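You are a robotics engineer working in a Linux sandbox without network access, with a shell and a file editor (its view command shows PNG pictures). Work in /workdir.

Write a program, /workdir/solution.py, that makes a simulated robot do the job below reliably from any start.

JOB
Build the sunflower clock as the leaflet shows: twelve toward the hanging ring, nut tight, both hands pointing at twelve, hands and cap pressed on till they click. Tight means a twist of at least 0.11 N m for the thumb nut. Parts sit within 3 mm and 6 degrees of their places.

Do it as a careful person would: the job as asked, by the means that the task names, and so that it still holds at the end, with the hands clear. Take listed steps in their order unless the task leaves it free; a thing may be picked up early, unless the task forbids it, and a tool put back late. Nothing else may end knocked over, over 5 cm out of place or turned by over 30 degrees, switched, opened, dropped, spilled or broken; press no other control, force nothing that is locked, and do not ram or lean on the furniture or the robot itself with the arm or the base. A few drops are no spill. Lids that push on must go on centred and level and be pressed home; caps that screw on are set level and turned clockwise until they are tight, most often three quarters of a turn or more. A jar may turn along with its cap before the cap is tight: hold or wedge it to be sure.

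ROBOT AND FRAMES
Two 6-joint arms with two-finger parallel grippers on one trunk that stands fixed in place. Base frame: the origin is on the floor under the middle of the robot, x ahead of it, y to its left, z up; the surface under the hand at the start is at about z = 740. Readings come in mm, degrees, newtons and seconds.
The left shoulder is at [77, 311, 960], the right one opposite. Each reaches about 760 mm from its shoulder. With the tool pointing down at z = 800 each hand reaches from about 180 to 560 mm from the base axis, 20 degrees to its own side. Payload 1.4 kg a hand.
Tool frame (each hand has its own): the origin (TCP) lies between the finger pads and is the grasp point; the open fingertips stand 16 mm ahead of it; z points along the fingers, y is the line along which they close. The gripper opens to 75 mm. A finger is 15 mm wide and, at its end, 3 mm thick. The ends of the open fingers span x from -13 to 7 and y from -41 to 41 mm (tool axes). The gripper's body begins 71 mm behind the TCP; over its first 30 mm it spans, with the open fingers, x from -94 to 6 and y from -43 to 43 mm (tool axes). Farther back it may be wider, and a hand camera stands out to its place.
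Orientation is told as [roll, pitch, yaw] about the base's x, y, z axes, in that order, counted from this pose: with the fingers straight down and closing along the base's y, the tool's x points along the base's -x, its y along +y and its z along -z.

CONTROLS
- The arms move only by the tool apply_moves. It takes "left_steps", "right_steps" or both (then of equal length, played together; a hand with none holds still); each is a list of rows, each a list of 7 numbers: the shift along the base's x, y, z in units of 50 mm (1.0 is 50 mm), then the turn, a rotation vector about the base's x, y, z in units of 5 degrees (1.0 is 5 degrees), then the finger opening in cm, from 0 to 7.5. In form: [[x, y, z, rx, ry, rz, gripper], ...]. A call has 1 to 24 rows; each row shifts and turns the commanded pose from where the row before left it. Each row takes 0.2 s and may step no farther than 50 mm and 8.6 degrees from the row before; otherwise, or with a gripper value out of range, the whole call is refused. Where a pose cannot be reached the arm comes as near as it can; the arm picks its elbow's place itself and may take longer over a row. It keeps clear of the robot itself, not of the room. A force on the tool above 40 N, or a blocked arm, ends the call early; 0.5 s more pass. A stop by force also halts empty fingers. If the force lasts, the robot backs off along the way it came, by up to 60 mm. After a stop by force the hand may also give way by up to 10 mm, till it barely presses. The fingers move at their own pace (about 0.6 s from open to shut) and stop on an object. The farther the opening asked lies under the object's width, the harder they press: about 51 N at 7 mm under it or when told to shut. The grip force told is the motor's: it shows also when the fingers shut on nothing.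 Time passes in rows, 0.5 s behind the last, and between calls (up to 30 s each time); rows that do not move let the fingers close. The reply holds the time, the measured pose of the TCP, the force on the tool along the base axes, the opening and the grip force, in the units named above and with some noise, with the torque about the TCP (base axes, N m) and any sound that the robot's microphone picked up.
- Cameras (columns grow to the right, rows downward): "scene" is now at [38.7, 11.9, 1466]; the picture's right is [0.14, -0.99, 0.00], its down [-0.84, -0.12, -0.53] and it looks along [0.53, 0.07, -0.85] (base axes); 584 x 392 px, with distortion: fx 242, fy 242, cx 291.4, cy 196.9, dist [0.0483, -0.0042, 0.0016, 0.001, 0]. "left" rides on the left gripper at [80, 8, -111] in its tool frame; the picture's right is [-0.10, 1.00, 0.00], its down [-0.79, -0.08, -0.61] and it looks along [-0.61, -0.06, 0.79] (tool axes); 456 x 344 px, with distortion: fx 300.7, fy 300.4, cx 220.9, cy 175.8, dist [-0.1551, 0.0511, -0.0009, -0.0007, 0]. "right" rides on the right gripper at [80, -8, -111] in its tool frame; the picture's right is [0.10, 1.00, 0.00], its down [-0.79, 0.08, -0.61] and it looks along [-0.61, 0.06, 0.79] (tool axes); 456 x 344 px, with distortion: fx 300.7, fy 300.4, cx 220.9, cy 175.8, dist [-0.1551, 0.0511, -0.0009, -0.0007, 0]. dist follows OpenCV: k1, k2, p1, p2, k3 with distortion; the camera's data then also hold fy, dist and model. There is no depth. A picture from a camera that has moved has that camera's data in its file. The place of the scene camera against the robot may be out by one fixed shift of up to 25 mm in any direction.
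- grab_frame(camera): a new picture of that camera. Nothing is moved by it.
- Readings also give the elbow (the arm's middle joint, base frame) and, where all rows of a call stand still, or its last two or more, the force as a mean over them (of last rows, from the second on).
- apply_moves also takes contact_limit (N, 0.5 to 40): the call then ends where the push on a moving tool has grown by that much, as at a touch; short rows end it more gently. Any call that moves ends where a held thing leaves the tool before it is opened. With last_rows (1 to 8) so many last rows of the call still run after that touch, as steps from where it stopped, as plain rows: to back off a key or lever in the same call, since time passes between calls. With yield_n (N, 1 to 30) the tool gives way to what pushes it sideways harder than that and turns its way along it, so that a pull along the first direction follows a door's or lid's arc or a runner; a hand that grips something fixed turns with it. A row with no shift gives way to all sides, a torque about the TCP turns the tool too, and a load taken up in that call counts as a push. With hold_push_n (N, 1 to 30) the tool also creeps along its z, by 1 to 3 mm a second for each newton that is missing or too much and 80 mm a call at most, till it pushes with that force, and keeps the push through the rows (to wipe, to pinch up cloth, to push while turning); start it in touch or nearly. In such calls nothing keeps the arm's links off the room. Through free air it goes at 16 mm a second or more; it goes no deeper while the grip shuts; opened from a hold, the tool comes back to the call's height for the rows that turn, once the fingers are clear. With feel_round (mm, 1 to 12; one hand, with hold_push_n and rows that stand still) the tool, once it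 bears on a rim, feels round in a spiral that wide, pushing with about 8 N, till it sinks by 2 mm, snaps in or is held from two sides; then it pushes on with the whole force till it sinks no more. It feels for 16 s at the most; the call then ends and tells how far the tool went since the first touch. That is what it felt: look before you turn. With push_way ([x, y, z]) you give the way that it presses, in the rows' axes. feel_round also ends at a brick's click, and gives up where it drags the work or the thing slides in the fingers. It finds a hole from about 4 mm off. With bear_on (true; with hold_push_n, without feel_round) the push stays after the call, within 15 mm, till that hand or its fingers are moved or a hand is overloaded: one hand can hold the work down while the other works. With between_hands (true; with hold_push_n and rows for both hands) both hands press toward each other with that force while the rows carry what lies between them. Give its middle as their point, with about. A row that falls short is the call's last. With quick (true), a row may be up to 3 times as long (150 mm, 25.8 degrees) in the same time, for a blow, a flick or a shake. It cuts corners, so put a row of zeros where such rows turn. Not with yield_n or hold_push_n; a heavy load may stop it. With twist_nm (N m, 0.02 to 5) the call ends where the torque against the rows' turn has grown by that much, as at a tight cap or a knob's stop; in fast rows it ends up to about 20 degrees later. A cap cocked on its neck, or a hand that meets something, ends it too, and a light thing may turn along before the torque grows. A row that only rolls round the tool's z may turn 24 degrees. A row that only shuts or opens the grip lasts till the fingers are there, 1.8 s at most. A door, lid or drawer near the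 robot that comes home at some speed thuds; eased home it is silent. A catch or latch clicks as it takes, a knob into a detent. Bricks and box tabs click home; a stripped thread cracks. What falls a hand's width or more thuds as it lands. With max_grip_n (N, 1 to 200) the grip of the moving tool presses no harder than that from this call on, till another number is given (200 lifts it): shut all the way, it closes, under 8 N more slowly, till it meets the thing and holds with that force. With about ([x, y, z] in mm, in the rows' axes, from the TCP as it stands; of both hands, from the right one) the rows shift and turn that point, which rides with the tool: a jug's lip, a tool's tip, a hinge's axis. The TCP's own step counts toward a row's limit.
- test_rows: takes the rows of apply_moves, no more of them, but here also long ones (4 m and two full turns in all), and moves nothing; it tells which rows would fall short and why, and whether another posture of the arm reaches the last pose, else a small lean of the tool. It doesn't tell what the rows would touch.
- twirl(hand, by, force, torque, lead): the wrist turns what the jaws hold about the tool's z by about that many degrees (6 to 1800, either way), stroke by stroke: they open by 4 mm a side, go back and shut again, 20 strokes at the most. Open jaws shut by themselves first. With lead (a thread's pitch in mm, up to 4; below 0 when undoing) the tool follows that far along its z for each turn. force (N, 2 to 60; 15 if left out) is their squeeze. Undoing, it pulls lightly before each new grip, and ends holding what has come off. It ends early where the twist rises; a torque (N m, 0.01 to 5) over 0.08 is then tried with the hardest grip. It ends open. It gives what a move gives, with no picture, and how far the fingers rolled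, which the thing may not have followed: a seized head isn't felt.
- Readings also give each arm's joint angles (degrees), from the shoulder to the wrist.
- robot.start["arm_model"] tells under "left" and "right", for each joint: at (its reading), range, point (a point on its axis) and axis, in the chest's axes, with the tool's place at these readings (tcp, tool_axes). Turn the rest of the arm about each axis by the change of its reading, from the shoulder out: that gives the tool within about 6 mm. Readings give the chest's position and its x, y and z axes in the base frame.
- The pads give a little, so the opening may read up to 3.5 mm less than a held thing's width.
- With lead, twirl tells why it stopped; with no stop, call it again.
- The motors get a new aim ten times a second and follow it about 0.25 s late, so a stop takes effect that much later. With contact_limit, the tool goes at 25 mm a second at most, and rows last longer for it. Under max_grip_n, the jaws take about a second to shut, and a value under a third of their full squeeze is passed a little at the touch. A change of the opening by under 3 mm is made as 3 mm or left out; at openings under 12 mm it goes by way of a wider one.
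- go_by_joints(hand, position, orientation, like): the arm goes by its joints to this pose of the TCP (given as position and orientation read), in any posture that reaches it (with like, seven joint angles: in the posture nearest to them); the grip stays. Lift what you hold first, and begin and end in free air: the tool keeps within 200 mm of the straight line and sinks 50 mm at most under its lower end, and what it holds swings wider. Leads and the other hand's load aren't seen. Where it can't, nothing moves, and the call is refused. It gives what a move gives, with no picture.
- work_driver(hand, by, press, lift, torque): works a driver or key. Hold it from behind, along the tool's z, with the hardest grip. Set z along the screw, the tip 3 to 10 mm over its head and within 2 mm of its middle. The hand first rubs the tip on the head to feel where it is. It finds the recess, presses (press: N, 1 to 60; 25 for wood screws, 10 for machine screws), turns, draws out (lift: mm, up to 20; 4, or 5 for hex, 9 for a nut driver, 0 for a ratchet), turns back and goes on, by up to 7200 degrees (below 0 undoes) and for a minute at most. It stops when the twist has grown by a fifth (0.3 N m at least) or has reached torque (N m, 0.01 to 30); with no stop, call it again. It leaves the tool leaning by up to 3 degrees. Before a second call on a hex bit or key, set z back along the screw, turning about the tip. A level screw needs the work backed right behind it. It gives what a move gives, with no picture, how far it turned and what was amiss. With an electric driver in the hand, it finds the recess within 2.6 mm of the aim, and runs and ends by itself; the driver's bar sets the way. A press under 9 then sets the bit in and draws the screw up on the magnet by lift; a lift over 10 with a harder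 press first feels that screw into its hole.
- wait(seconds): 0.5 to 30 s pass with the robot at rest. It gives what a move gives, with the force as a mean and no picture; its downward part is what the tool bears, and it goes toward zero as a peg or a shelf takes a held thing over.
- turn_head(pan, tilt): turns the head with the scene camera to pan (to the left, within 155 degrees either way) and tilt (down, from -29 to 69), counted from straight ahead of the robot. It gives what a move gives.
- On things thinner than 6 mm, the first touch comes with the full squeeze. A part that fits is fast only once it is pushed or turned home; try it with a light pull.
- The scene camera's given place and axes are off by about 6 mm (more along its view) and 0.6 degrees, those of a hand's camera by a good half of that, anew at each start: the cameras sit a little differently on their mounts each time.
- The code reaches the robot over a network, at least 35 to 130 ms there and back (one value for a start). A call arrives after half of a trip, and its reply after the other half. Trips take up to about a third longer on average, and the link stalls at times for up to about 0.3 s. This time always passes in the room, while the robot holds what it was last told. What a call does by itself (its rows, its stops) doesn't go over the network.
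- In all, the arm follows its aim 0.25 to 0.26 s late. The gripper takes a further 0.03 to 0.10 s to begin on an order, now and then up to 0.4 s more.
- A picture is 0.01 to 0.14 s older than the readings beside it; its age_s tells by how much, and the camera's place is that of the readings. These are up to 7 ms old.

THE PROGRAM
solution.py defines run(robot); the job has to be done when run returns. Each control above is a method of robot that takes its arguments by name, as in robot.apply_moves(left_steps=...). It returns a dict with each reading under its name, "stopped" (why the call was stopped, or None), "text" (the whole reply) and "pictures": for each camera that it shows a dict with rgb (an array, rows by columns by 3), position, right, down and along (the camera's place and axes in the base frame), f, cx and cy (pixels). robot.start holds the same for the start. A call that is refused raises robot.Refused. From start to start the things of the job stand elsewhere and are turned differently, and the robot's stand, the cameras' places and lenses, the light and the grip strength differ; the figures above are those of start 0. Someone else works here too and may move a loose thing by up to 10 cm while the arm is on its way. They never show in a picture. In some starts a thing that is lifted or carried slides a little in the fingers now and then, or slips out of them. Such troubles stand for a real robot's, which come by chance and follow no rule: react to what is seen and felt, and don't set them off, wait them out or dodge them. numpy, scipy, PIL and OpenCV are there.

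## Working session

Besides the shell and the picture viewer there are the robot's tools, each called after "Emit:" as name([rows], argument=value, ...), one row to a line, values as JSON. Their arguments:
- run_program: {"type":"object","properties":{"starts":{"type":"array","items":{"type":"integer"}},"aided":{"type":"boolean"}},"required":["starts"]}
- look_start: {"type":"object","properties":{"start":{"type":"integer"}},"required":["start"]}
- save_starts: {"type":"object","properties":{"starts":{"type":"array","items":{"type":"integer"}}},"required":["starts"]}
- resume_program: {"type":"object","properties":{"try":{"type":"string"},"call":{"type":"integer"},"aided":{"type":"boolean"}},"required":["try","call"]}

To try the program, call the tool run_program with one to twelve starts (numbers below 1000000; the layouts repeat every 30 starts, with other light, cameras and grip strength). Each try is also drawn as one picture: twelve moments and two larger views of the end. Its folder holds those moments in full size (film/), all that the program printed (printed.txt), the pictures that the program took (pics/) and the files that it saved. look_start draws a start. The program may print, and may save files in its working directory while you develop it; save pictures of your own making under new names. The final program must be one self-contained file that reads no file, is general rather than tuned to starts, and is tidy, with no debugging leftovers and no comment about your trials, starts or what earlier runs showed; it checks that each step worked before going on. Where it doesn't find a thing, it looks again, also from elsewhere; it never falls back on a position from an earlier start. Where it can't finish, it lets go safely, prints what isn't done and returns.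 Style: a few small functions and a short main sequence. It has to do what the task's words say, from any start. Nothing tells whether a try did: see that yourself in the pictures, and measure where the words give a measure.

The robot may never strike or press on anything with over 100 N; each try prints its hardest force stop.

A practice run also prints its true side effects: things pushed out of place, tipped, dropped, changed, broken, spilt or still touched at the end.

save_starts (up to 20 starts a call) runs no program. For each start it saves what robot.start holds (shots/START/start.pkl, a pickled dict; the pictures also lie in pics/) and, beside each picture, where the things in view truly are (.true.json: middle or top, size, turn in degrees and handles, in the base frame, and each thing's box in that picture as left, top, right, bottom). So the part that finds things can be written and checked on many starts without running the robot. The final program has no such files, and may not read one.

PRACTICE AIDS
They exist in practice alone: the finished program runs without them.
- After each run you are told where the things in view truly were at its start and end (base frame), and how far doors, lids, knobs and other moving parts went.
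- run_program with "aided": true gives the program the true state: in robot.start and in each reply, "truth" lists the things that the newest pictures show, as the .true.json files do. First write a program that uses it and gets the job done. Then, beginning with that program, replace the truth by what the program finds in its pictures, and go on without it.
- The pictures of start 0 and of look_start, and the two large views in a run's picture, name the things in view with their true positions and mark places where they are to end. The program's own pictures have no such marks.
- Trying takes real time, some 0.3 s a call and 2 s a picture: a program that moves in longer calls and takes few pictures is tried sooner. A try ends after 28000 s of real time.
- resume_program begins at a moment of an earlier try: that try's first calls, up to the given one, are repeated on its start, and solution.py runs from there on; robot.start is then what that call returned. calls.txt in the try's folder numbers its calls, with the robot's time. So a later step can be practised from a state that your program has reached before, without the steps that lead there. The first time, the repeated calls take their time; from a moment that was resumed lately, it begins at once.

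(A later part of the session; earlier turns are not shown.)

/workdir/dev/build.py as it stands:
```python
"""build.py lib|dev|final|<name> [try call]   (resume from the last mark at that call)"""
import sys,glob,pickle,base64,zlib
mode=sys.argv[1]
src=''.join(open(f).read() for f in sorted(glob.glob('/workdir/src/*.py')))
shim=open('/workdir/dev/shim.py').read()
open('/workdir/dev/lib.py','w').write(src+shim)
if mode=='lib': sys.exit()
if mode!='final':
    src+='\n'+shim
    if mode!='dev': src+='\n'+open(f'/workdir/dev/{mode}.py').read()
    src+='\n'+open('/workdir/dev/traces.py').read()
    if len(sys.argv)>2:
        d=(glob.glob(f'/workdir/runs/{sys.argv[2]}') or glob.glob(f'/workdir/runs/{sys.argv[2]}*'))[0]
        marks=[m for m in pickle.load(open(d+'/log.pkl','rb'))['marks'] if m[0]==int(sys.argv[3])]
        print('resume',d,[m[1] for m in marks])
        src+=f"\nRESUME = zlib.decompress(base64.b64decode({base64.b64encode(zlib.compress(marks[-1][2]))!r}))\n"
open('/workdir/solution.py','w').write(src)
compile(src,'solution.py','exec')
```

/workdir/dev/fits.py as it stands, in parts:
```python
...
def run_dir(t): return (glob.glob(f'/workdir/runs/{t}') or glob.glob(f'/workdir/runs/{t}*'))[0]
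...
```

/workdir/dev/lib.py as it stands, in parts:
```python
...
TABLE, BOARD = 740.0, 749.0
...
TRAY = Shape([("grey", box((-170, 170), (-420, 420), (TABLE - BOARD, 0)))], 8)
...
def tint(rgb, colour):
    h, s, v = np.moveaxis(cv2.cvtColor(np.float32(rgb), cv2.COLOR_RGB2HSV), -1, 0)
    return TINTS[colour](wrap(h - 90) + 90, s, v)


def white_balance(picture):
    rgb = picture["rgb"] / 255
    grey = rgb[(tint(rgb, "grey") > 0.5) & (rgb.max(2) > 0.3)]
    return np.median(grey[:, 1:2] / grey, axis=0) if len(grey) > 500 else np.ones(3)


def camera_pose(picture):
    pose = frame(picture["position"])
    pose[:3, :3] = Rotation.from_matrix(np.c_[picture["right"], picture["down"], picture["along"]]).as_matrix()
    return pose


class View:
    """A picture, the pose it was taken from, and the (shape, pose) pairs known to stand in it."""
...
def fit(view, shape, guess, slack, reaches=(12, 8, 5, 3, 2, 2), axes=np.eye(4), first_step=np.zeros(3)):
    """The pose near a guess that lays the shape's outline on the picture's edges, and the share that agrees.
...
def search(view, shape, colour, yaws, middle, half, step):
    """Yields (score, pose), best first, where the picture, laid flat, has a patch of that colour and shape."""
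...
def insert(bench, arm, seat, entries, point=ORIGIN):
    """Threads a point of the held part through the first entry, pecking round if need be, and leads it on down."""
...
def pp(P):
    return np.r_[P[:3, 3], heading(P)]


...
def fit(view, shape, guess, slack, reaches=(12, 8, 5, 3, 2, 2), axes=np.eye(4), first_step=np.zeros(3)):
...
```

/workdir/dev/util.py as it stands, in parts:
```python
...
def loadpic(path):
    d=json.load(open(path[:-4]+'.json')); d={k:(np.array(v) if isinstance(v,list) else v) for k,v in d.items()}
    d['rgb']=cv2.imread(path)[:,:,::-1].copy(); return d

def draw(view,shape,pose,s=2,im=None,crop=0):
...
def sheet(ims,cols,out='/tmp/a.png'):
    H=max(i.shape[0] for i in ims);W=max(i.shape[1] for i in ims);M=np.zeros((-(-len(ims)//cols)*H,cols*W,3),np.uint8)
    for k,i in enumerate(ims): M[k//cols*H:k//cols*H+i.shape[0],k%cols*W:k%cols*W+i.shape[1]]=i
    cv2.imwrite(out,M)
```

```bash
cd /workdir; sed -n 1210,1620p solution.py
```

```text
        raise Missed(f"the fingers did not get down beside the {part.name}")
    arm.set_opening(0)
    if not 11 < arm.width < part.width + 3:
        raise Missed(f"the {part.name} was not caught")
    arm.held, arm.hold = thing, inv(arm.pose) @ thing.pose


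def let_go(arm, rise=30):
    if arm.held:
        arm.held.pose, arm.held = arm.pose @ arm.hold, None
    arm.set_opening(min(arm.width + 2 * ROOM, 75))
    arm.slide(raised(arm.pose, rise))


def lift(bench, thing, arm, tool):
    pick(bench, thing, arm, tool)
    tips = carry(arm.pose, box((-2, 6), [0], [16]))
    guess = arm.pose @ arm.hold
    guess[2, 3] = tips[:, 2].min() - thing.part.hold[2]
    arm.hold = inv(arm.pose) @ guess
    bench.sight_hold(arm, (3, 3, 0.5, 0.5, 1, 10))
    arm.slide(raised(arm.pose, 15))


def set_down(arm, pose):
    tool = pose @ inv(arm.hold)
    arm.travel(raised(tool, 12))
    arm.slide(raised(tool, -6), 8, learn=False)
    let_go(arm)


def drag(thing, arm, start, end):
    """Shoves a thing along with the shut fingers, whose tips bear lightly on the ground."""
    arm.opening = 0
    arm.slide(raised(start, 25))
    arm.slide(raised(start, -6), 8, learn=False)
    arm.follow(arm.line(raised(start, -12), raised(end, -15), 10), learn=False)
    arm.slide(raised(arm.pose, 30))
    thing.pose = frame(0.7 * (end - start)[:3, 3] * (1, 1, 0)) @ level(thing.pose, carry(end, TIP)[2])


def fetch(bench, thing, goal, aside=False):
    """Takes a thing into a hand that can bring it to its goal, or else only moves it out of the way."""
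    for _ in range(7):
        step = close_in(bench, thing, goal, aside)
        if step.kind == "drag":
            drag(thing, *step[:3])
            continue
        lift(bench, thing, step.arm, step.tool)
        if step.kind == "set":
            return step.arm, inv(goal) @ step.target
        set_down(step.arm, step.target)
        thing.pose = level(thing.pose, thing.pose[2, 3])
        if aside:
            return None
    raise Missed(f"the {thing.part.name} can't be brought to its place")


def shift(bench, thing, goal):
    """Slides a thing to a goal without lifting it."""
    arm, tool, _, kind = close_in(bench, thing, goal)
    if kind == "drag":
        raise Missed(f"the {thing.part.name} is out of reach")
    pick(bench, thing, arm, tool)
    aim = end = goal @ inv(arm.hold)
    for _ in range(3):
        arm.slide(aim, 15, learn=False)
        if apart(arm.pose, end) < 6:
            break
        aim = frame((end - arm.pose)[:3, 3] * (1, 1, 0)) @ aim
    arm.push(0)
    let_go(arm, HOVER)
    bench.sight_clock(arm)


def lower(bench, arm, seat, point, entry, tolerance):
    """Lowers the held part by eye, in small steps, and tells whether it got in at a height over its seat."""
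    waits = 6
    for _ in range(30):
        bench.sight_clock(arm)
        goal, pose = bench.clock.pose @ seat, arm.pose @ arm.hold
        miss, turn = carry(goal, point) - carry(pose, point), wrap(heading(goal) - heading(pose))
        clear, turn = -miss[2] - entry, turn * (abs(turn) > 0.8 and len(arm.held.part.turns) > 1)
        if norm(miss[:2]) > 20:
            raise Missed("the clock has moved")
        if clear < -2.5 or arm.bears:
            return clear < -2.5
        drop = np.clip(clear * 0.6, 2, 10)
        if clear < 2.5 and waits and (norm(miss[:2]) > tolerance or turn):
            waits, drop = waits - 1, 0
        arm.edge(carry(arm.hold, point), np.r_[miss[:2], -drop], turn)
    return False


def over(bench, arm, seat, height):
    """The tool's pose with the held part at a height over its seat."""
    entry = arm.held.part.entries[-1][0]
    return arm.above(raised(bench.clock.pose @ seat, entry) @ inv(arm.hold), height - entry, arm.hold[:3, 3])


def approach(bench, arm, seat):
    """Brings the held part over its seat, and looks at both."""
    arm.travel(over(bench, arm, seat, arm.held.part.entries[0][0] + 22))
    bench.sight_hold(arm)
    bench.locate(arm, bench.clock)
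    arm.slide(over(bench, arm, seat, arm.held.part.entries[0][0] + 12))


def insert(bench, arm, seat, entries, point=ORIGIN):
    """Threads a point of the held part through the first entry, pecking round if need be, and leads it on down."""
    for peck in PECKS:
        if lower(bench, arm, seat @ frame((*peck, 0)), point, *entries[0]):
            for entry in entries[1:]:
                lower(bench, arm, seat, point, *entry)
            return
        arm.slide(over(bench, arm, seat, entries[0][0] + 5))
    raise Missed(f"the {arm.held.part.name} did not go in")


def is_seated(bench, arm, thing, seat):
    """Whether a hand's camera sees a part at its seat on the clock."""
    view, goal = arm.look(bench.things(but=thing)), bench.clock.pose @ seat
    pose, share = fit_round(view, thing.part.shape, goal, (5, 5, 2, 3, 3, 5))
    miss = gap(goal, toward_twelve(view, pose)[0] if thing.part is FACE else pose)
    if thing.part is PETAL:  # it may lie a little far out in its slot till it is tucked in
        miss[0] += 0.7 - np.clip(miss[0], 0, 0 if bench.is_on(NUT) else 3)
    least = 0.2 if thing.part is NUT else 0.4  # brass may glare
    return share > least and norm(miss[:3]) < 2.6 and norm(miss[3:]) < 5


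def mount(bench, arm, seat):
    """Lets go of the held part on its seat. One that only lies there gets a second look."""
    thing = arm.held
    let_go(arm, 45)
    if thing.part is PETAL or thing.part is FACE:
        bench.sight_clock(arm)
        if not is_seated(bench, arm, thing, seat):
            raise Missed(f"the {thing.part.name} does not sit right")
    bench.loose.remove(thing)
    thing.pose = seat
    bench.mounted.append(thing)


def strays(bench):
    """Looks at the clock with one hand after the other, and tells which parts are not at their seats."""
    doubtful = [thing for thing in bench.mounted if thing.part is not NUT]
    for arm in bench.arms:
        if doubtful:
            bench.view_clock(arm)
            doubtful = [thing for thing in doubtful if not is_seated(bench, arm, thing, thing.pose)]
    return doubtful


def stroke(bench, arm, start, end, height):
    """Turns the hand round the clock's axis at a height over the nut's seat; at 0 it faces away from the shoulder."""
    middle = carry(bench.clock.pose @ NUT_SEAT, (0, 0, height))
    turns = np.linspace(start, end, int(abs(end - start) / 8.1) + 2)[1:] + bearing(middle - shoulder(arm.side))
    arm.follow([arm.joints_at(frame(middle, turn) @ grip(NUT, 0, -10)) for turn in turns], learn=False)


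def free_hand(bench, arm):
    """Puts back what a hand holds, and forgets the place of what it has lost."""
    thing = arm.held
    if thing in bench.loose and arm.width > 5:
        arm.slide(raised(arm.pose, max(CRUISE - arm.pose[2, 3], 5)), 10)
        set_down(arm, thing.pose)
    elif thing in bench.loose:
        bench.loose.remove(thing)
    let_go(arm, np.clip(CRUISE - arm.pose[2, 3], 5, 45))


def clear_up(bench, looker):
    """Empties the hands, and looks anew for the clock and for lost parts."""
    for arm in bench.arms:
        free_hand(bench, arm)
    if bench.clock.pose is not None:
        with contextlib.suppress(Missed):
            bench.view_clock(looker)
        if any(map(bench.missing, LOOSE)):
            bench.gather()


def attempt(bench, step, *details):
    """Tries a step till it works; after each miss it clears up, and prefers another grip."""
    earlier = len(bench.failed_ways)
    for tries in range(TRIES):
        try:
            if tries:
                clear_up(bench, bench.arms[tries % 2 - 1])
            result = step(bench, *details)
            del bench.failed_ways[earlier:]
            return result
        except Missed as trouble:
            print(f"Missed: {trouble}.")
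            bench.failed_ways.append(bench.way)
    raise Missed(f"gave up after {TRIES} tries")


# ---------------------------------------------------------------- the steps

def free_slot(bench, petal, clock):
    """The next free slot for the hand nearest to a petal: each hand works round its own side toward the robot."""
    side = SIDES[bench.nearest_arm(petal).side]

    def merit(slot):
        room = min(apart(bench.clock.pose @ slot, pose) for _, pose in bench.things(but=petal))
        return min(room, 40), -(side * (heading(clock @ slot) + 45) % 360)

    return max((slot for slot in SLOTS if all(thing.pose is not slot for thing in bench.mounted)), key=merit)


def centre_clock(bench):
    """Brings the clock back to where both hands reach it."""
    goal = frame(bench.work_spot, 45 * round(heading(bench.clock.pose) / 45))
    way = np.linspace(bench.clock.pose[:2, 3], goal[:2, 3], 6)
    if apart(bench.clock.pose, goal) < 18:
        return
    for thing in bench.loose:
        distances = norm(carry(thing.pose, thing.part.shape.points)[:, None, :2] - way, axis=2).min(0)
        room = 150 if thing.pose[0, 3] > 280 else 250  # near the stand, the hand has to lean toward the clock
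        if distances[-1] < room or distances.min() < 100:
            place = goal @ free_slot(bench, thing, goal) if thing.part is PETAL else raised(goal, 10)
            fetch(bench, thing, place, aside=True)
    for _ in range(3):
        if apart(bench.clock.pose, goal) > 10:
            shift(bench, bench.clock, goal)


def set_petal(bench):
    def rank(thing):
        distance = apart(thing.pose, bench.clock.pose)
        side = bench.nearest_arm(thing).side
        return distance > 150, side == "left", apart(thing.pose, frame(shoulder(side)))

    centre_clock(bench)
    petal = min(bench.find(PETAL), key=rank)
    slot = free_slot(bench, petal, bench.clock.pose)
    arm, _ = fetch(bench, petal, bench.clock.pose @ slot)
    approach(bench, arm, slot)
    insert(bench, arm, slot, PETAL.entries, np.array([-37.0, 0, 0]))
    mount(bench, arm, slot)


def set_petals(bench):
    """Sets petals till all eight are seen in their slots."""
    for _ in range(3):
        while not bench.is_on(PETAL):
            attempt(bench, set_petal)
        for petal in attempt(bench, strays):
            bench.mounted.remove(petal)
            bench.loose.append(Thing(PETAL, bench.clock.pose @ petal.pose))
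        if bench.is_on(PETAL):
            return
    raise Missed("the petals do not stay in their slots")


def slip_over(bench, arm, seat):
    """Lowers the held face over the pin, which it hides, and tells whether it went down."""
    arm.slide(over(bench, arm, seat, 70))
    for height in (62, 52, 42, 32, 25):
        arm.settle(arm.hold[:3, 3], carry(bench.clock.pose @ seat, (0, 0, height)), 1.5)
        if arm.bears:
            return False
    return True


def set_face(bench):
    """The face hides the clock till it is well down, so the hand looks at the pin before it fetches the face."""
    face = bench.find(FACE)[0]
    if bench.failed_ways:  # a face that fell may have knocked petals out
        if apart(face.pose, bench.clock.pose) < 200:
            fetch(bench, face, bench.clock.pose @ FACE_SEAT, aside=True)
        centre_clock(bench)
        set_petals(bench)
    arm = bench.nearest_arm(face)
    bench.face_clock(arm, 0, STAR + 80, 0, -10)
    bench.locate(arm, bench.clock)
    arm, _ = fetch(bench, face, bench.clock.pose @ FACE_SEAT)
    arm.travel(over(bench, arm, FACE_SEAT, 78))
    bench.sight_hold(arm)
    if not any(slip_over(bench, arm, FACE_SEAT @ frame(3 * np.r_[peck, 0])) for peck in PECKS[1:6]):
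        raise Missed("the face did not go over the pin")
    insert(bench, arm, FACE_SEAT, FACE.entries[1:])
    arm.slide(raised(arm.pose, (over(bench, arm, FACE_SEAT, -3) - arm.pose)[2, 3]), 6, learn=False)
    mount(bench, arm, FACE_SEAT)


def set_nut(bench):
    arm, turn = fetch(bench, bench.find(NUT)[0], bench.clock.pose @ NUT_SEAT)
    seat = NUT_SEAT @ turn
    approach(bench, arm, seat)
    insert(bench, arm, seat, NUT.entries)
    mount(bench, arm, NUT_SEAT)


def tuck_in_petals(bench):
    """Slides petals that have crept out from under the face back against the hub, before the nut clamps them."""
    for _ in range(4):
        petals = [thing for thing in strays(bench) if thing.part is PETAL]
        if not petals:
            return
        slot = bench.clock.pose @ petals[-1].pose
        bench.mounted.remove(petals[-1])
        try:
            shift(bench, Thing(PETAL, slot), slot @ frame((-10, 0, 0)))
        finally:
            bench.mounted.insert(0, petals[-1])


def grip_nut(bench, arm):
    """Shuts the fingers on the nut, a little higher each time, till their tips are clear of the face's collar."""
    seat, empty = bench.clock.pose @ NUT_SEAT, 0
    for height in np.arange(2.5, 7, 0.7):
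        arm.settle(TIP, carry(seat, (0, 0, height)), 2)
        if carry(inv(seat) @ arm.pose, TIP)[2] > 1:
            arm.set_opening(22)
            if 24 < arm.width < 31:
                return
            empty += arm.width <= 24
            arm.set_opening(46)
        arm.slide(raised(arm.pose, 6))
    if empty > 4:
        bench.mounted.pop()
    raise Missed("the nut was not felt on the pin")


def tighten_nut(bench, arm):
    """Turns the nut clockwise, stroke by stroke, till the twist is well over that of the empty hand.

    Fingertips that sink onto the face feel a little twist too, so a small one counts only right after a fresh grip.
    """
    idle, turn, middle = [], -90, (bench.clock.pose @ NUT_SEAT)[:3, 3]
    start = frame(middle, bearing(middle - shoulder(arm.side)) + turn) @ grip(NUT, 0, -10)
    bench.use(arm)
    arm.opening = 46
    arm.travel(raised(start, 52))
    bench.locate(arm, bench.clock)
    arm.slide(raised(start, 10), 10)
    for _ in range(30):
        stroke(bench, arm, turn, 100, 6)
        idle.append(-arm.twist)
        arm.renew_aim()
        bench.sight_clock(arm)
        grip_nut(bench, arm)
        turn, twists = 100, []
        while turn > -70 and max(twists, default=0) < TIGHT:
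            step = 32 if twists and twists[-1] < TIGHT / 2 else 16
            stroke(bench, arm, turn, turn - step, -3)
            turn -= step
            twists.append(arm.twist - np.median(idle))
        if twists[0] > TIGHT or twists[-1] > 2 * TIGHT:
            return let_go(arm, 45)
        arm.set_opening(46)
    raise Missed("the nut did not get tight")


def screw_on_nut(bench):
    if not bench.is_on(NUT):
        set_nut(bench)
        attempt(bench, tuck_in_petals)
    arm = bench.nearest_arm(bench.clock)
    tighten_nut(bench, arm)
    bench.locate(arm, bench.clock)
    if not is_seated(bench, arm, bench.mounted[-1], NUT_SEAT):
        raise Missed("the nut is not down on the face")


def press_on(bench, part, seat):
    """Sets a hand or the cap on the pin, and presses it till it clicks."""
    arm, turn = fetch(bench, bench.find(part)[0], bench.clock.pose @ seat)
    seat = seat @ turn
    approach(bench, arm, seat)
    arm.clicked = False
    insert(bench, arm, seat, part.entries)
    with contextlib.suppress(Missed):
        for force in (4, 8, 12, 16, 20, 24):
            if not arm.clicked:
                arm.push(force)
        if not arm.clicked:
            arm.press(30)
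        arm.push(0)
    if not arm.clicked:
        raise Missed(f"the {part.name} did not click")
    mount(bench, arm, seat)


def run(robot):
    bench = Bench(robot)
    try:
        attempt(bench, Bench.calibrate)
        set_petals(bench)
        attempt(bench, Bench.find_clock)
        attempt(bench, set_face)
        attempt(bench, screw_on_nut)
        for part, seat in ((HOUR, HOUR_SEAT), (MINUTE, MINUTE_SEAT), (CAP, CAP_SEAT)):
            attempt(bench, press_on, part, seat)
        if wrong := attempt(bench, strays):
            raise Missed("not seen in place: " + ", ".join(thing.part.name for thing in wrong))
        print("The clock is built.")
    except Missed as trouble:
        print(f"Not done: {trouble}. On the clock: {[thing.part.name for thing in bench.mounted]}.")
    for arm in bench.arms:
        with contextlib.suppress(Missed):
            free_hand(bench, arm)
            arm.park()
```

View /workdir/runs/055_start1426/film.png

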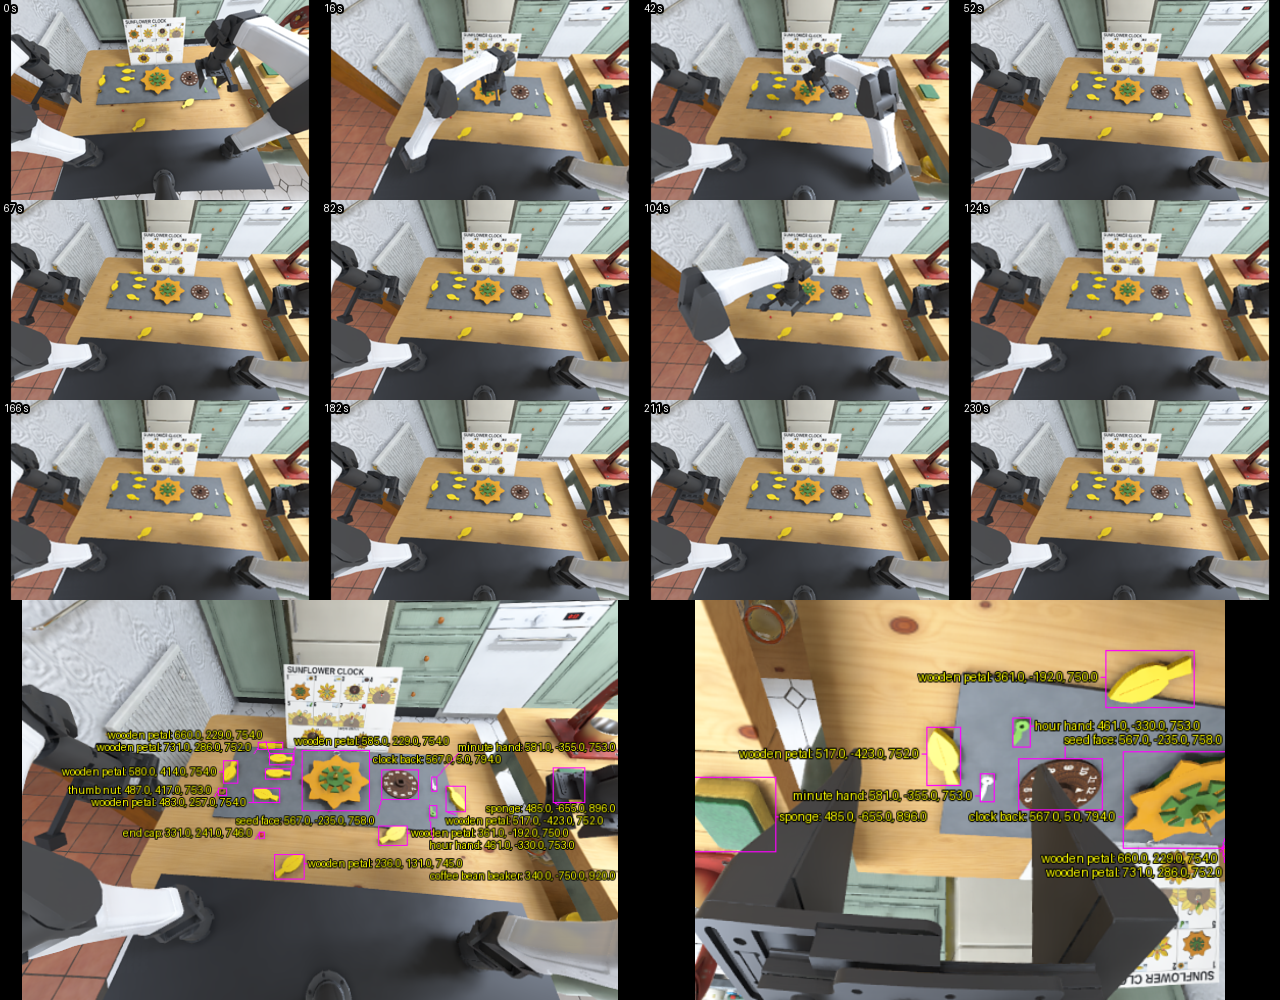

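View /workdir/runs/055_start1559/film.png

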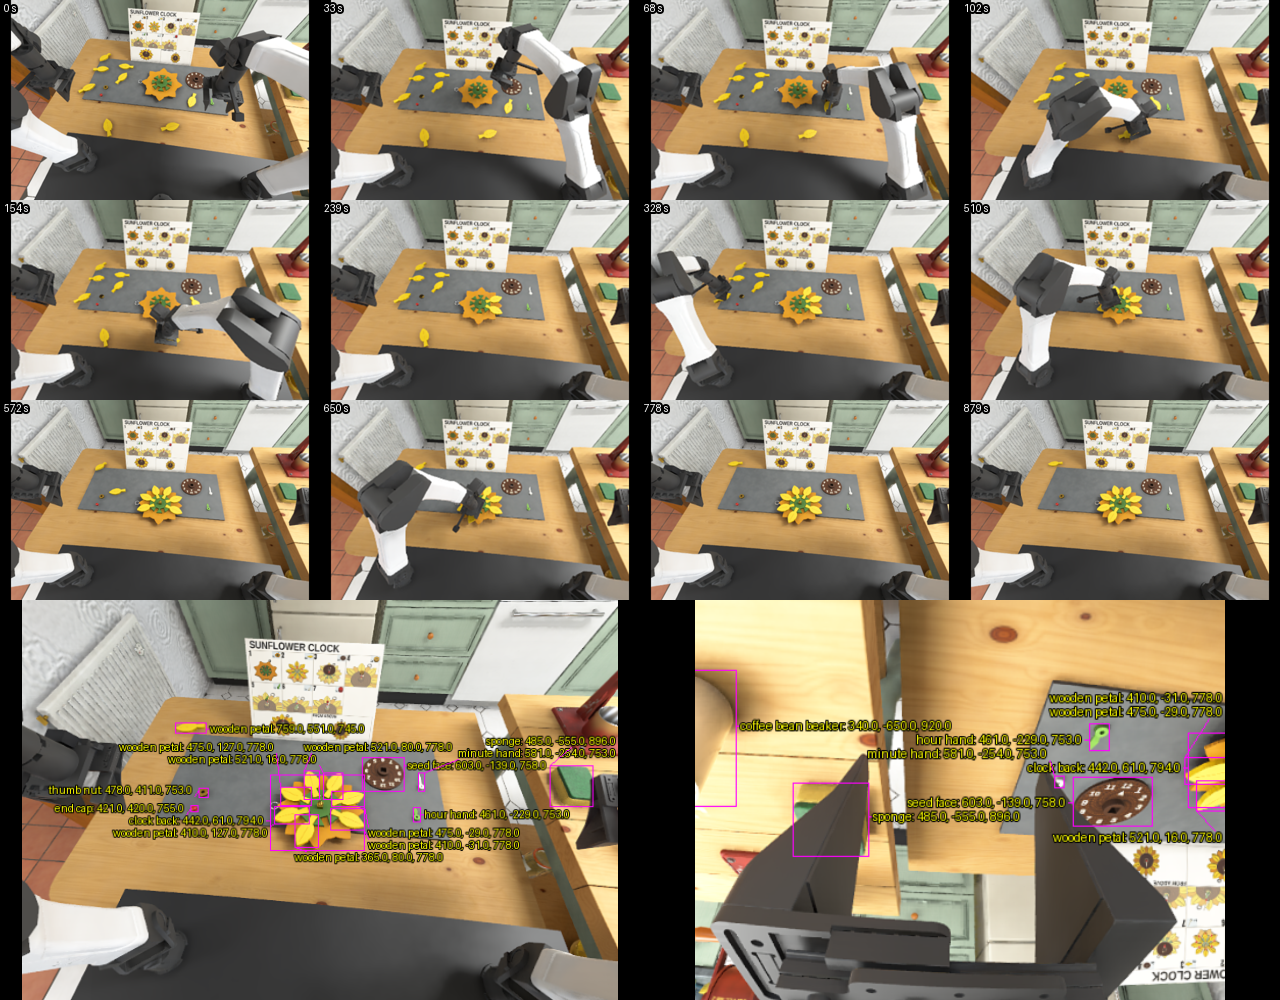

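```bash
cd /workdir; cat dev/fits.py | head -60; cat dev/shim.py; cat dev/util.py; ls runs/055_start1426/pics; ls runs/055_start1559/pics | grep scene.png; cat dev/mont.py dev/crop.py
```

```text
"""fits.py try [n ...|a-b] [shape=NAME] [s=2] [cols=3] [crop=0] : overlay of the last fit(s) in each picture"""
import sys,glob;sys.path.insert(0,'/workdir/dev')
from util import *
import lib
from lib import *
def run_dir(t): return (glob.glob(f'/workdir/runs/{t}') or glob.glob(f'/workdir/runs/{t}*'))[0]
def load(t): return pickle.load(open(run_dir(t)+'/log.pkl','rb'))
_g={}
def pic_file(t,number):
    d=run_dir(t);L=_g.setdefault(t,None) or load(t);_g[t]=L
    ns=[l[0] for l in L['log'] if l[1]=='grab_frame']
    fs=sorted(glob.glob(f'{d}/pics/*.png'),key=lambda f:int(f.split('/')[-1].split('_')[0]))[-len(ns):]
    return fs[ns.index(number)]
def view_of(t,number,pose,things):
    d=run_dir(t);L=_g.setdefault(t,None) or load(t);_g[t]=L
    f=pic_file(t,number);cam=f[:-4].split('_')[-1];p=loadpic(f)
    if cam=='scene' or not L['marks']: g=white_balance(p)
    else: g=[a for a in pickle.loads(L['marks'][-1][2])['arms'] if a['side']==cam][0]['gains']
    return View(p,g,pose,[(eval(s),P) for s,P in things])
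if __name__=='__main__':
    t=sys.argv[1];opt=dict(s='2',cols='3',crop='0',shape='',all='');ns=[]
    for a in sys.argv[2:]:
        if '=' in a: k,v=a.split('=');opt[k]=v
        elif '-' in a: ns+=range(int(a.split('-')[0]),int(a.split('-')[1])+1)
        else: ns.append(int(a))
    F=[f for f in load(t)['fits'] if (not ns or f['n'] in ns) and opt['shape'] in f['shape']]
    if not opt['all']:
        best={}
        for f in F:
            k=f['n'],f['shape']
            if k not in best or f['share']>best[k]['share'] or 'chosen' in f: best[k]=f
        F=list(best.values())
    ims=[]
    for f in F:
        v=view_of(t,*f['views'][0]);im=draw(v,eval(f['shape']),f['pose'],float(opt['s']),crop=int(opt['crop']))
        if v.rgb.shape[0]==344: im=im[::-1,::-1].copy()
        cv2.putText(im,f"{f['n']} {f['shape']} {f['share']:.2f}",(4,16),0,.55,(255,0,255),2);ims.append(im)
    sheet(ims,int(opt['cols']));print(len(ims))


# ---------------------------------------------------------------- development shim
import pickle, time, os, traceback, base64, zlib
np.set_printoptions(precision=1, suppress=True, linewidth=200)
LOG, FITS, MARKS = [], [], []
NOW = {"t": 0.0, "n": 0, "pic": 0, "truth": [], "bench": None, "loud": True}
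ALL_PARTS = {p.name: p for p in (BACK, PETAL, FACE, NUT, HOUR, MINUTE, CAP)}
ALL_PARTS.update(side=CAP_ON_SIDE, top=CAP_ON_TOP)
part_key = lambda p: next(k for k, v in ALL_PARTS.items() if v is p)
RESUME = None
TRUE_NAMES = {"petal": "wooden petal", "face": "seed face", "cap": "end cap"}


def shape_name(shape):
    for k, v in globals().items():
        if v is shape:
            return k
    for w in range(-3, 80):
        if fingers(w) is shape:
            return f"fingers({w})"


class Spy:
    def __init__(self, robot):
        self.real, self.start, self.Refused = robot, robot.start, robot.Refused

    def __getattr__(self, name):
        if name.startswith("__") or name == "real":

        def call(**kw):
            r = getattr(self.real, name)(**kw)
            NOW["n"] += 1
            NOW["t"] = r.get("t", NOW["t"])
            NOW["reply"] = r
            if r.get("pictures"):
                NOW["pic"] = NOW["n"]
                NOW["truth"] = r.get("truth", [])
            b = NOW["bench"]
            LOG.append((NOW["n"], name, kw, {k: v for k, v in r.items() if k != "pictures"},
                        b and [(a.aim.copy(), a.errors.copy()) for a in b.arms]))
            extra = [l for l in r["text"].split("\n") if l and not l.startswith(("left_", "right_", "chest", "head", "t:")) and "joints allow" not in l and "stops so far" not in l]
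            if extra and name != "grab_frame":
                say("   >>", name, " | ".join(extra)[:300])
            return r
        return call


Arm.force = property(lambda arm: np.array(NOW["reply"].get(arm.side + "_wrist_force", [0, 0, 0])))


def say(*a):
    line = " ".join(str(x) for x in [f"[{NOW['n']} {NOW['t']:.0f}s]", *[round(float(x), 2) if isinstance(x, (float, np.floating)) else x for x in a]])
    with open("say.txt", "a") as f:
        f.write(line + "\n")


def pp(P):
    return np.r_[P[:3, 3], heading(P)]


def true_near(thing, pose):
    t = [t for t in NOW["truth"] if t["name"] == TRUE_NAMES.get(thing.part.name, thing.part.name)]
    if not t:
        return ""
    t = min(t, key=lambda t: norm(np.array(t["centre"]) - pose[:3, 3]))
    return f"true {t['centre']} {t['yaw']} tilt {t['tilt']}"


def true_gap(thing, b, seat):
    """true offset of the part's middle from where the seat would put it, in the seat's axes"""
    c = [t for t in NOW["truth"] if t["name"] == "clock back"]
    t = [t for t in NOW["truth"] if t["name"] == TRUE_NAMES.get(thing.part.name, thing.part.name)]
    if not c or not t:
        return ""
    goal = frame((*c[0]["centre"][:2], STAR), c[0]["yaw"] + 90) @ frame((-12, 0, 0)) @ seat
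    t = min(t, key=lambda t: norm(np.array(t["centre"]) - goal[:3, 3]))
    mid = (thing.part.shape.points.max(0) + thing.part.shape.points.min(0)) / 2
    return f"TRUE {carry(inv(goal), t['centre']) - mid} yaw {wrap(t['yaw'] + (0 if thing.part is PETAL else 90) - heading(goal)):.0f} tilt {t['tilt']}"


def state(b):
    things = [b.clock, *b.loose, *b.mounted]
    idx = lambda t: ([i for i, u in enumerate(things) if u is t] + [None])[0]
    return pickle.dumps(dict(
        bench={k: v for k, v in vars(b).items() if k not in ("robot", "arms", "clock", "loose", "mounted", "gone", "way", "failed_ways")},
        things=[{**vars(t), "part": part_key(t.part)} for t in things], nloose=len(b.loose),
        arms=[{**{k: v for k, v in vars(a).items() if k not in ("robot", "picture")}, "held": idx(a.held)} for a in b.arms], n=NOW["n"], t=NOW["t"]))


def restore(blob, robot):
    d = pickle.loads(blob)
    b = Bench.__new__(Bench)
    vars(b).update(d["bench"], robot=robot, gone=[], way=None, failed_ways=[])
    things = []
    for t in d["things"]:
        th = Thing(ALL_PARTS[t["part"]], t["pose"])
        vars(th).update({k: v for k, v in t.items() if k != "part"})
        things.append(th)
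    b.clock, b.loose, b.mounted = things[0], things[1:1 + d["nloose"]], things[1 + d["nloose"]:]
    for t in b.mounted:
        t.pose = next((s for s in SLOTS if np.allclose(s, t.pose)), t.pose)
    b.arms = []
    for a in d["arms"]:
        arm = Arm.__new__(Arm)
        vars(arm).update(a, robot=robot, picture=None, held=None if a["held"] is None else things[a["held"]])
        b.arms.append(arm)
    NOW["n"], NOW["t"], NOW["bench"] = d["n"], d["t"], b
    return b


def dump():
    pickle.dump(dict(log=LOG, fits=FITS, marks=MARKS), open("log.pkl", "wb"))


def brief(x):
    if isinstance(x, Thing):
        return f"{part_key(x.part)}{pp(x.pose)}"
    if isinstance(x, Arm):
        return x.side[0].upper()
    if isinstance(x, Part):
        return x.name
    if isinstance(x, Plan):
        return f"{x.kind} {x.arm.side[0].upper()} tool{pp(x.tool @ FLIP)} lean {tilt(x.tool @ FLIP):.0f} to{pp(x.target)}"
    if isinstance(x, np.ndarray):
        return str(pp(x) if x.shape == (4, 4) else x)
    if isinstance(x, (tuple, list)):
        return "(" + " ".join(brief(y) for y in x) + ")"
    if isinstance(x, (float, np.floating)):
        return f"{x:.2f}"
    if isinstance(x, Bench) or callable(x):
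        return ""
    return str(x)


def trace(owner, name, after=None, before=True, mark=True):
    ns = globals() if owner is None else None
    f = ns.get(name) if ns else getattr(owner, name, None)
    if f is None:
        return

    @functools.wraps(f)
    def g(*a, **k):
        if mark and NOW["bench"] and NOW["bench"].clock.pose is not None:
            MARKS.append((NOW["n"], name, state(NOW["bench"])))
        if before:
            say(name, *[brief(x) for x in a])
        pre = NOW["bench"] and dict(clock=NOW["bench"].clock.pose, holds=[x.hold for x in NOW["bench"].arms])
        try:
            r = f(*a, **k)
        except Missed as e:
            if not getattr(e, "told", 0):
                say("  MISSED in", name, e)
                e.told = 1
            raise
        if after:
            after(r, pre, *a, **k)
        return r
    if ns:
        ns[name] = g
    else:
        setattr(owner, name, g)


_fit = fit


def fit(view, shape, guess, slack, reaches=(12, 8, 5, 3, 2, 2), axes=np.eye(4), first_step=np.zeros(3)):
    pose, share = _fit(view, shape, guess, slack, reaches, axes, first_step)
    views = [view]
    FITS.append(dict(n=NOW["pic"], views=[(getattr(v, "number", None), v.pose.copy(), [(shape_name(s), p.copy()) for s, p in v.things]) for v in views],
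                     shape=shape_name(shape), guess=guess.copy(), slack=slack, reaches=reaches, axes=axes, pose=pose, share=share))
    NOW["share"] = share
    return pose, share


_fit_round = fit_round


def fit_round(*a, **k):
    r = _fit_round(*a, **k)
    NOW["share"] = r[1]
    FITS.append({**next(f for f in FITS[::-1] if f["pose"] is r[0]), "chosen": 1})
    return r


_view = View.__init__


def _view_init(self, *a, **k):
    _view(self, *a, **k)
    self.number = NOW["pic"]


View.__init__ = _view_init
_bench = Bench.__init__


def _bench_init(self, robot):
    _bench(self, robot)
    NOW["bench"] = self


Bench.__init__ = _bench_init
import sys,json,pickle,cv2,numpy as np
sys.path.insert(0,'/workdir/dev')
np.set_printoptions(precision=2,suppress=True,linewidth=170)
def loadpic(path):
    d=json.load(open(path[:-4]+'.json')); d={k:(np.array(v) if isinstance(v,list) else v) for k,v in d.items()}
    d['rgb']=cv2.imread(path)[:,:,::-1].copy(); return d

def draw(view,shape,pose,s=2,im=None,crop=0):
    import lib
    if im is None: im=cv2.resize((view.rgb[:,:,::-1]*255).astype(np.uint8),None,fx=s,fy=s,interpolation=cv2.INTER_CUBIC)
    m,c,px,n=lib.outline(view,shape,pose)
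    if len(m):
        off,sure=lib.find_edges(view,c,px,n,2)
        for u,o,w in zip(px,off,sure):
            cv2.circle(im,tuple(np.int32(((u+.5)*s-.5)*16)),12,(255,0,0) if w>.2 and abs(o)<1 else (255,0,255),-1,cv2.LINE_AA,4)
    if crop:
        u=np.int32(view.project(pose[:3,3])*s);im=cv2.copyMakeBorder(im,crop,crop,crop,crop,0);u=np.clip(u,0,np.array(im.shape[1::-1])-2*crop);im=im[u[1]:u[1]+2*crop,u[0]:u[0]+2*crop]
    return im
def sheet(ims,cols,out='/tmp/a.png'):
    H=max(i.shape[0] for i in ims);W=max(i.shape[1] for i in ims);M=np.zeros((-(-len(ims)//cols)*H,cols*W,3),np.uint8)
    for k,i in enumerate(ims): M[k//cols*H:k//cols*H+i.shape[0],k%cols*W:k%cols*W+i.shape[1]]=i
    cv2.imwrite(out,M)
000_left.json
000_left.png
000_right.json
000_right.png
000_scene.json
000_scene.png
007_scene.json
007_scene.png
008_left.json
008_left.png
011_left.json
011_left.png
015_left.json
015_left.png
018_left.json
018_left.png
022_left.json
022_left.png
023_right.json
023_right.png
030_right.json
030_right.png
033_right.json
033_right.png
037_right.json
037_right.png
040_right.json
040_right.png
045_scene.json
045_scene.png
046_scene.json
046_scene.png
054_left.json
054_left.png
058_scene.json
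058_scene.png
066_right.json
066_right.png
070_scene.json
070_scene.png
078_left.json
078_left.png
082_scene.json
082_scene.png
086_left.json
086_left.png
090_left.json
090_left.png
094_left.json
094_left.png
100_right.json
100_right.png
104_right.json
104_right.png
107_right.json
107_right.png
113_left.json
113_left.png
119_right.json
119_right.png
124_scene.json
124_scene.png
132_right.json
132_right.png
135_scene.json
135_scene.png
143_left.json
143_left.png
146_scene.json
146_scene.png
153_right.json
153_right.png
157_scene.json
157_scene.png
164_left.json
164_left.png
168_scene.json
168_scene.png
000_scene.png
005_scene.png
042_scene.png
043_scene.png
044_scene.png
548_scene.png
558_scene.png
668_scene.png
702_scene.png
import sys,cv2,numpy as np
# mont.py out cols scale [r] files...
out,cols,sc=sys.argv[1],int(sys.argv[2]),float(sys.argv[3]); fs=sys.argv[4:]
rot=fs[0]=='r'
if rot: fs=fs[1:]
ims=[]
for f in fs:
    im=cv2.imread(f)
    if rot: im=im[::-1,::-1]
    im=cv2.resize(im,None,fx=sc,fy=sc,interpolation=cv2.INTER_CUBIC if sc>=1 else cv2.INTER_AREA)
    cv2.putText(im,f.split('/')[-1][:-4],(4,14),0,0.5,(255,0,255),1); ims.append(im)
H=max(i.shape[0] for i in ims);W=max(i.shape[1] for i in ims)
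rows=(len(ims)+cols-1)//cols
M=np.zeros((rows*H,cols*W,3),np.uint8)
for k,i in enumerate(ims): M[k//cols*H:k//cols*H+i.shape[0],k%cols*W:k%cols*W+i.shape[1]]=i
cv2.imwrite(out,M)
import sys,cv2,numpy as np
# crop.py out cols size  file:cx:cy:half ...   (coordinates in the 180-rotated picture)
out,cols,S=sys.argv[1],int(sys.argv[2]),int(sys.argv[3]); ims=[]
for a in sys.argv[4:]:
    f,x,y,h=a.split(':');x,y,h=int(x),int(y),int(h)
    im=cv2.imread(f)
    if 'scene' not in f: im=im[::-1,::-1]
    im=cv2.copyMakeBorder(im,h,h,h,h,0)[y:y+2*h,x:x+2*h]
    im=cv2.resize(im,(S,S),interpolation=cv2.INTER_CUBIC);cv2.putText(im,f.split('/')[-1][:-4],(4,14),0,0.5,(255,0,255),1);ims.append(im)
while len(ims)%cols: ims.append(ims[0]*0)
cv2.imwrite(out,np.vstack([np.hstack(ims[i:i+cols]) for i in range(0,len(ims),cols)]))
```

```bash
cd /workdir; python3 dev/build.py lib; cat > /tmp/board.py <<'E'
import sys;sys.path.insert(0,'/workdir/dev')
from fits import *
ims=[]
for t,n in [('055_start1426',7),('055_start1426',45),('055_start1426',46),('055_start1426',58),('055_start1559',548),('055_start1559',558)]:
    p=loadpic(f'{run_dir(t)}/pics/{n:03d}_scene.png')
    v=View(p,white_balance(p),camera_pose(p))
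    sc,guess=next(search(v,TRAY,"grey",range(-12,13,3),np.array([550,50,BOARD]),(330,700),8))
    tray,share=fit(v,TRAY,guess,(40,40,15,.2,.2,1),(20,12,8,5,3,2,2))
    print(t,n,white_balance(p),round(sc,2),pp(guess),pp(tray),round(share,2),v.eye)
    im=draw(v,TRAY,tray,1.3);ims.append(im)
    ims.append(cv2.resize(np.uint8(np.repeat(tint(v.rgb,'grey')[...,None],3,2)*255),im.shape[1::-1]))
sheet(ims[:4]+ims[8:10],2)
E
python3 /tmp/board.py
```

```text
055_start1426 7 [1.1 1.  1. ] 0.45 [572. -10. 749.   0.] [559.6  -6.3 762.7   0.9] 0.77 [  38.8    7.4 1465.6]
055_start1426 45 [1.1 1.  1. ] 0.46 [572. -10. 749.   0.] [559.6  -6.1 762.7   0.9] 0.78 [  38.8    7.4 1465.6]
055_start1426 46 [1.1 1.  1. ] 0.46 [572. -10. 749.   0.] [559.6  -6.3 762.8   0.9] 0.78 [  38.8    7.4 1465.6]
055_start1426 58 [1.1 1.  1. ] 0.46 [572. -10. 749.   0.] [559.7  -6.3 762.5   0.9] 0.79 [  38.8    7.4 1465.6]
055_start1559 548 [1. 1. 1.] 0.51 [564. 486. 749.   0.] [557.6 521.8 756.2   0.3] 0.35 [  38.9    7.5 1465.7]
055_start1559 558 [1. 1. 1.] 0.51 [564. 486. 749.   0.] [557.7 520.3 756.1   0.3] 0.36 [  38.9    7.5 1465.7]
```

View /tmp/a.png

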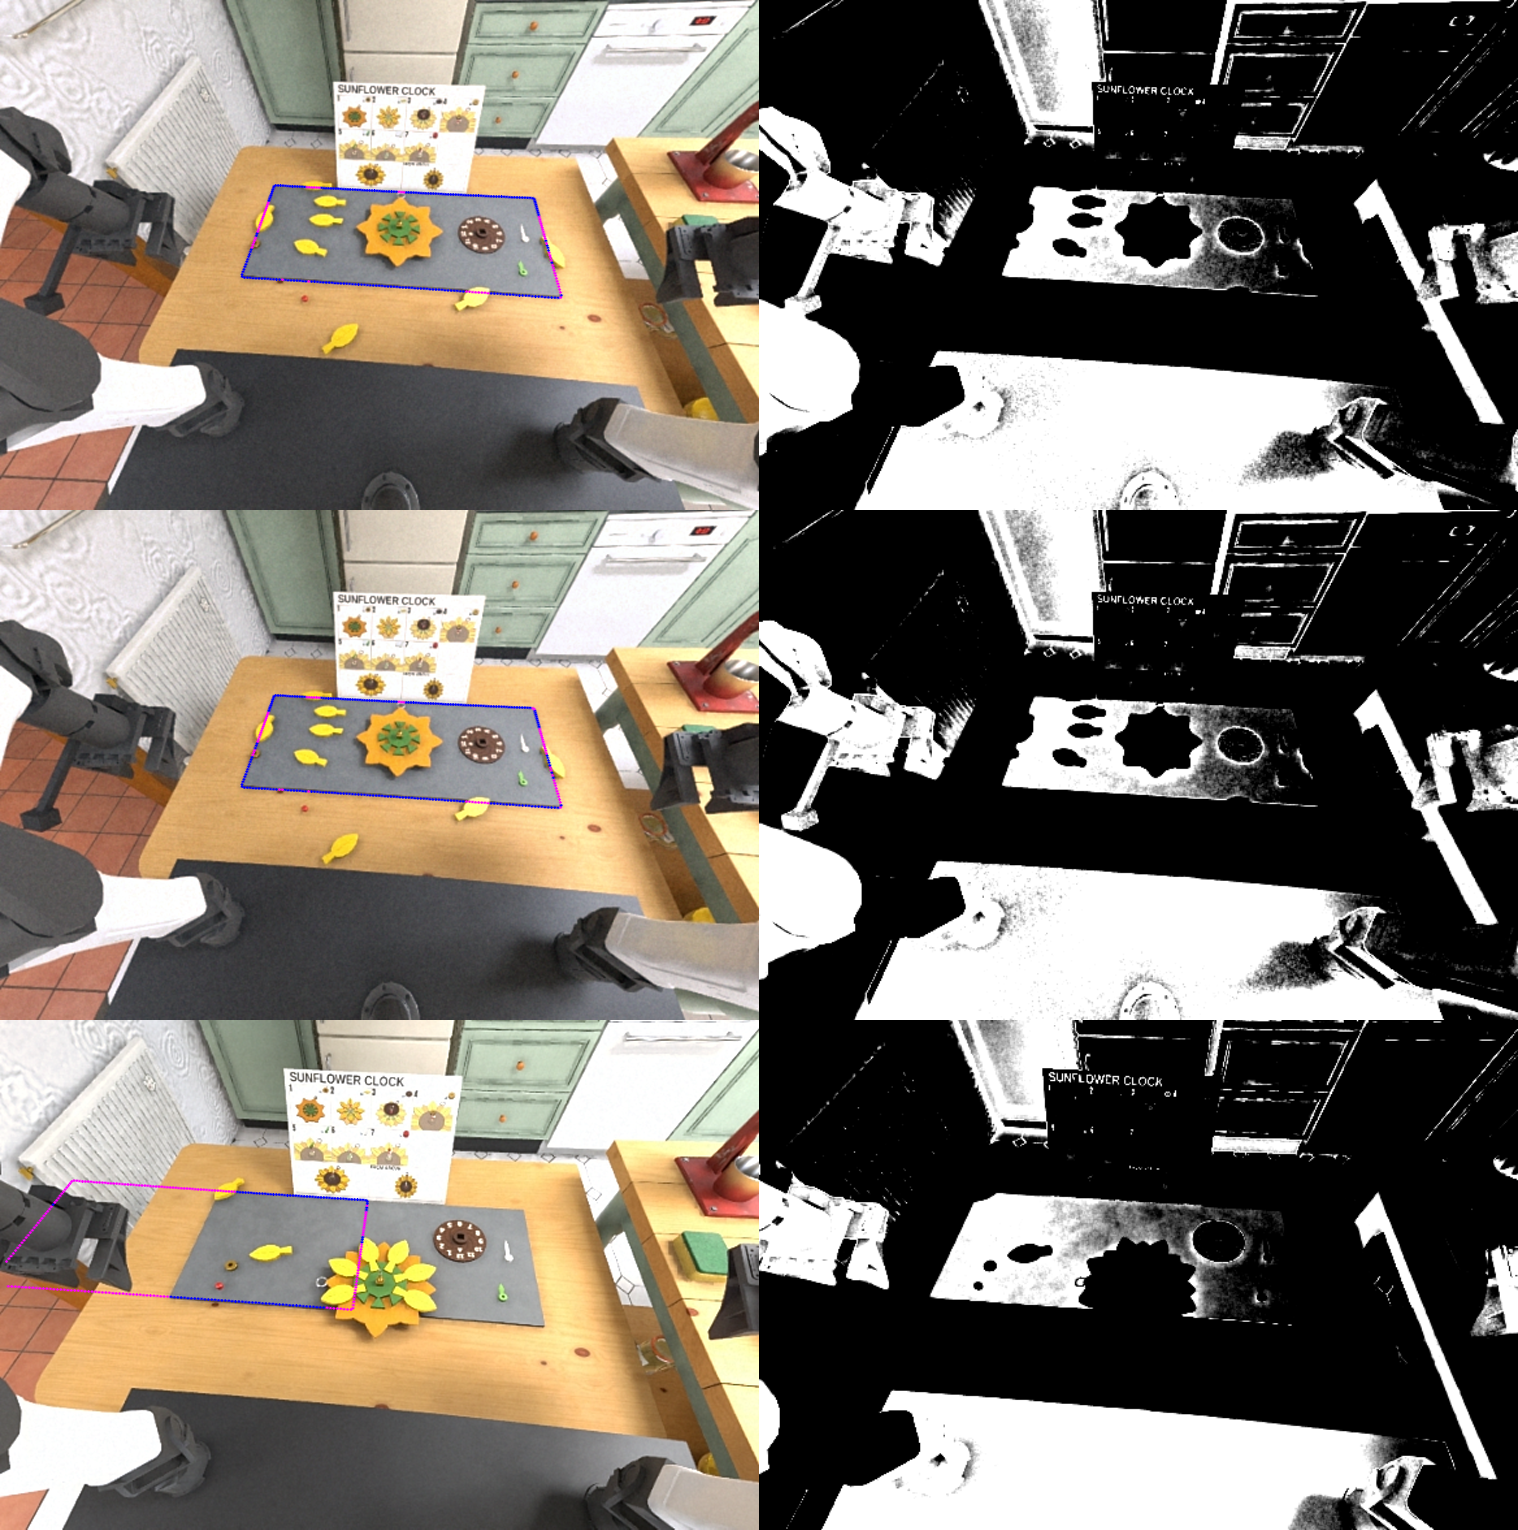

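```bash
cd /workdir; d=runs/055_start1559; ls $d/pics/*.png | sed 's/.*\///' | awk -F_ '$1>520' | tr '\n' ' '; echo; sed -n '470,480p' $d/calls.txt | cut -c1-200; python3 dev/mont.py /tmp/a.png 4 0.85 r $(ls $d/pics/*.png | awk -F/ '{split($4,a,"_"); if (a[1]>=530 && a[1]<=580 && a[2]!="scene.png") print}' | head -16); ls shots | wc -l; nproc; ls runs/*/pics/*scene.png | wc -l
```

```text
522_left.png 525_left.png 528_left.png 537_left.png 544_left.png 548_scene.png 555_right.png 558_scene.png 561_left.png 564_left.png 567_left.png 569_left.png 576_left.png 582_left.png 584_left.png 586_left.png 588_left.png 590_left.png 592_left.png 594_left.png 596_left.png 598_left.png 600_left.png 602_left.png 604_left.png 606_left.png 608_left.png 610_left.png 612_left.png 614_left.png 616_left.png 618_left.png 620_left.png 622_left.png 624_left.png 626_left.png 629_left.png 631_left.png 634_left.png 637_left.png 640_left.png 647_left.png 651_left.png 658_left.png 665_left.png 668_scene.png 671_left.png 674_left.png 677_left.png 682_right.png 685_right.png 688_right.png 694_left.png 699_right.png 702_scene.png 705_left.png 708_left.png 711_left.png 720_right.png 729_left.png 739_right.png 748_left.png 757_right.png 767_left.png 
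470 520.2 s grab_frame
471 521.3 s apply_moves
472 521.4 s grab_frame
473 522.8 s apply_moves
474 522.8 s grab_frame
475 524.2 s apply_moves
476 524.3 s grab_frame
477 525.7 s apply_moves
478 525.8 s grab_frame
479 528.1 s apply_moves
480 529.9 s apply_moves
30
2
1131
```

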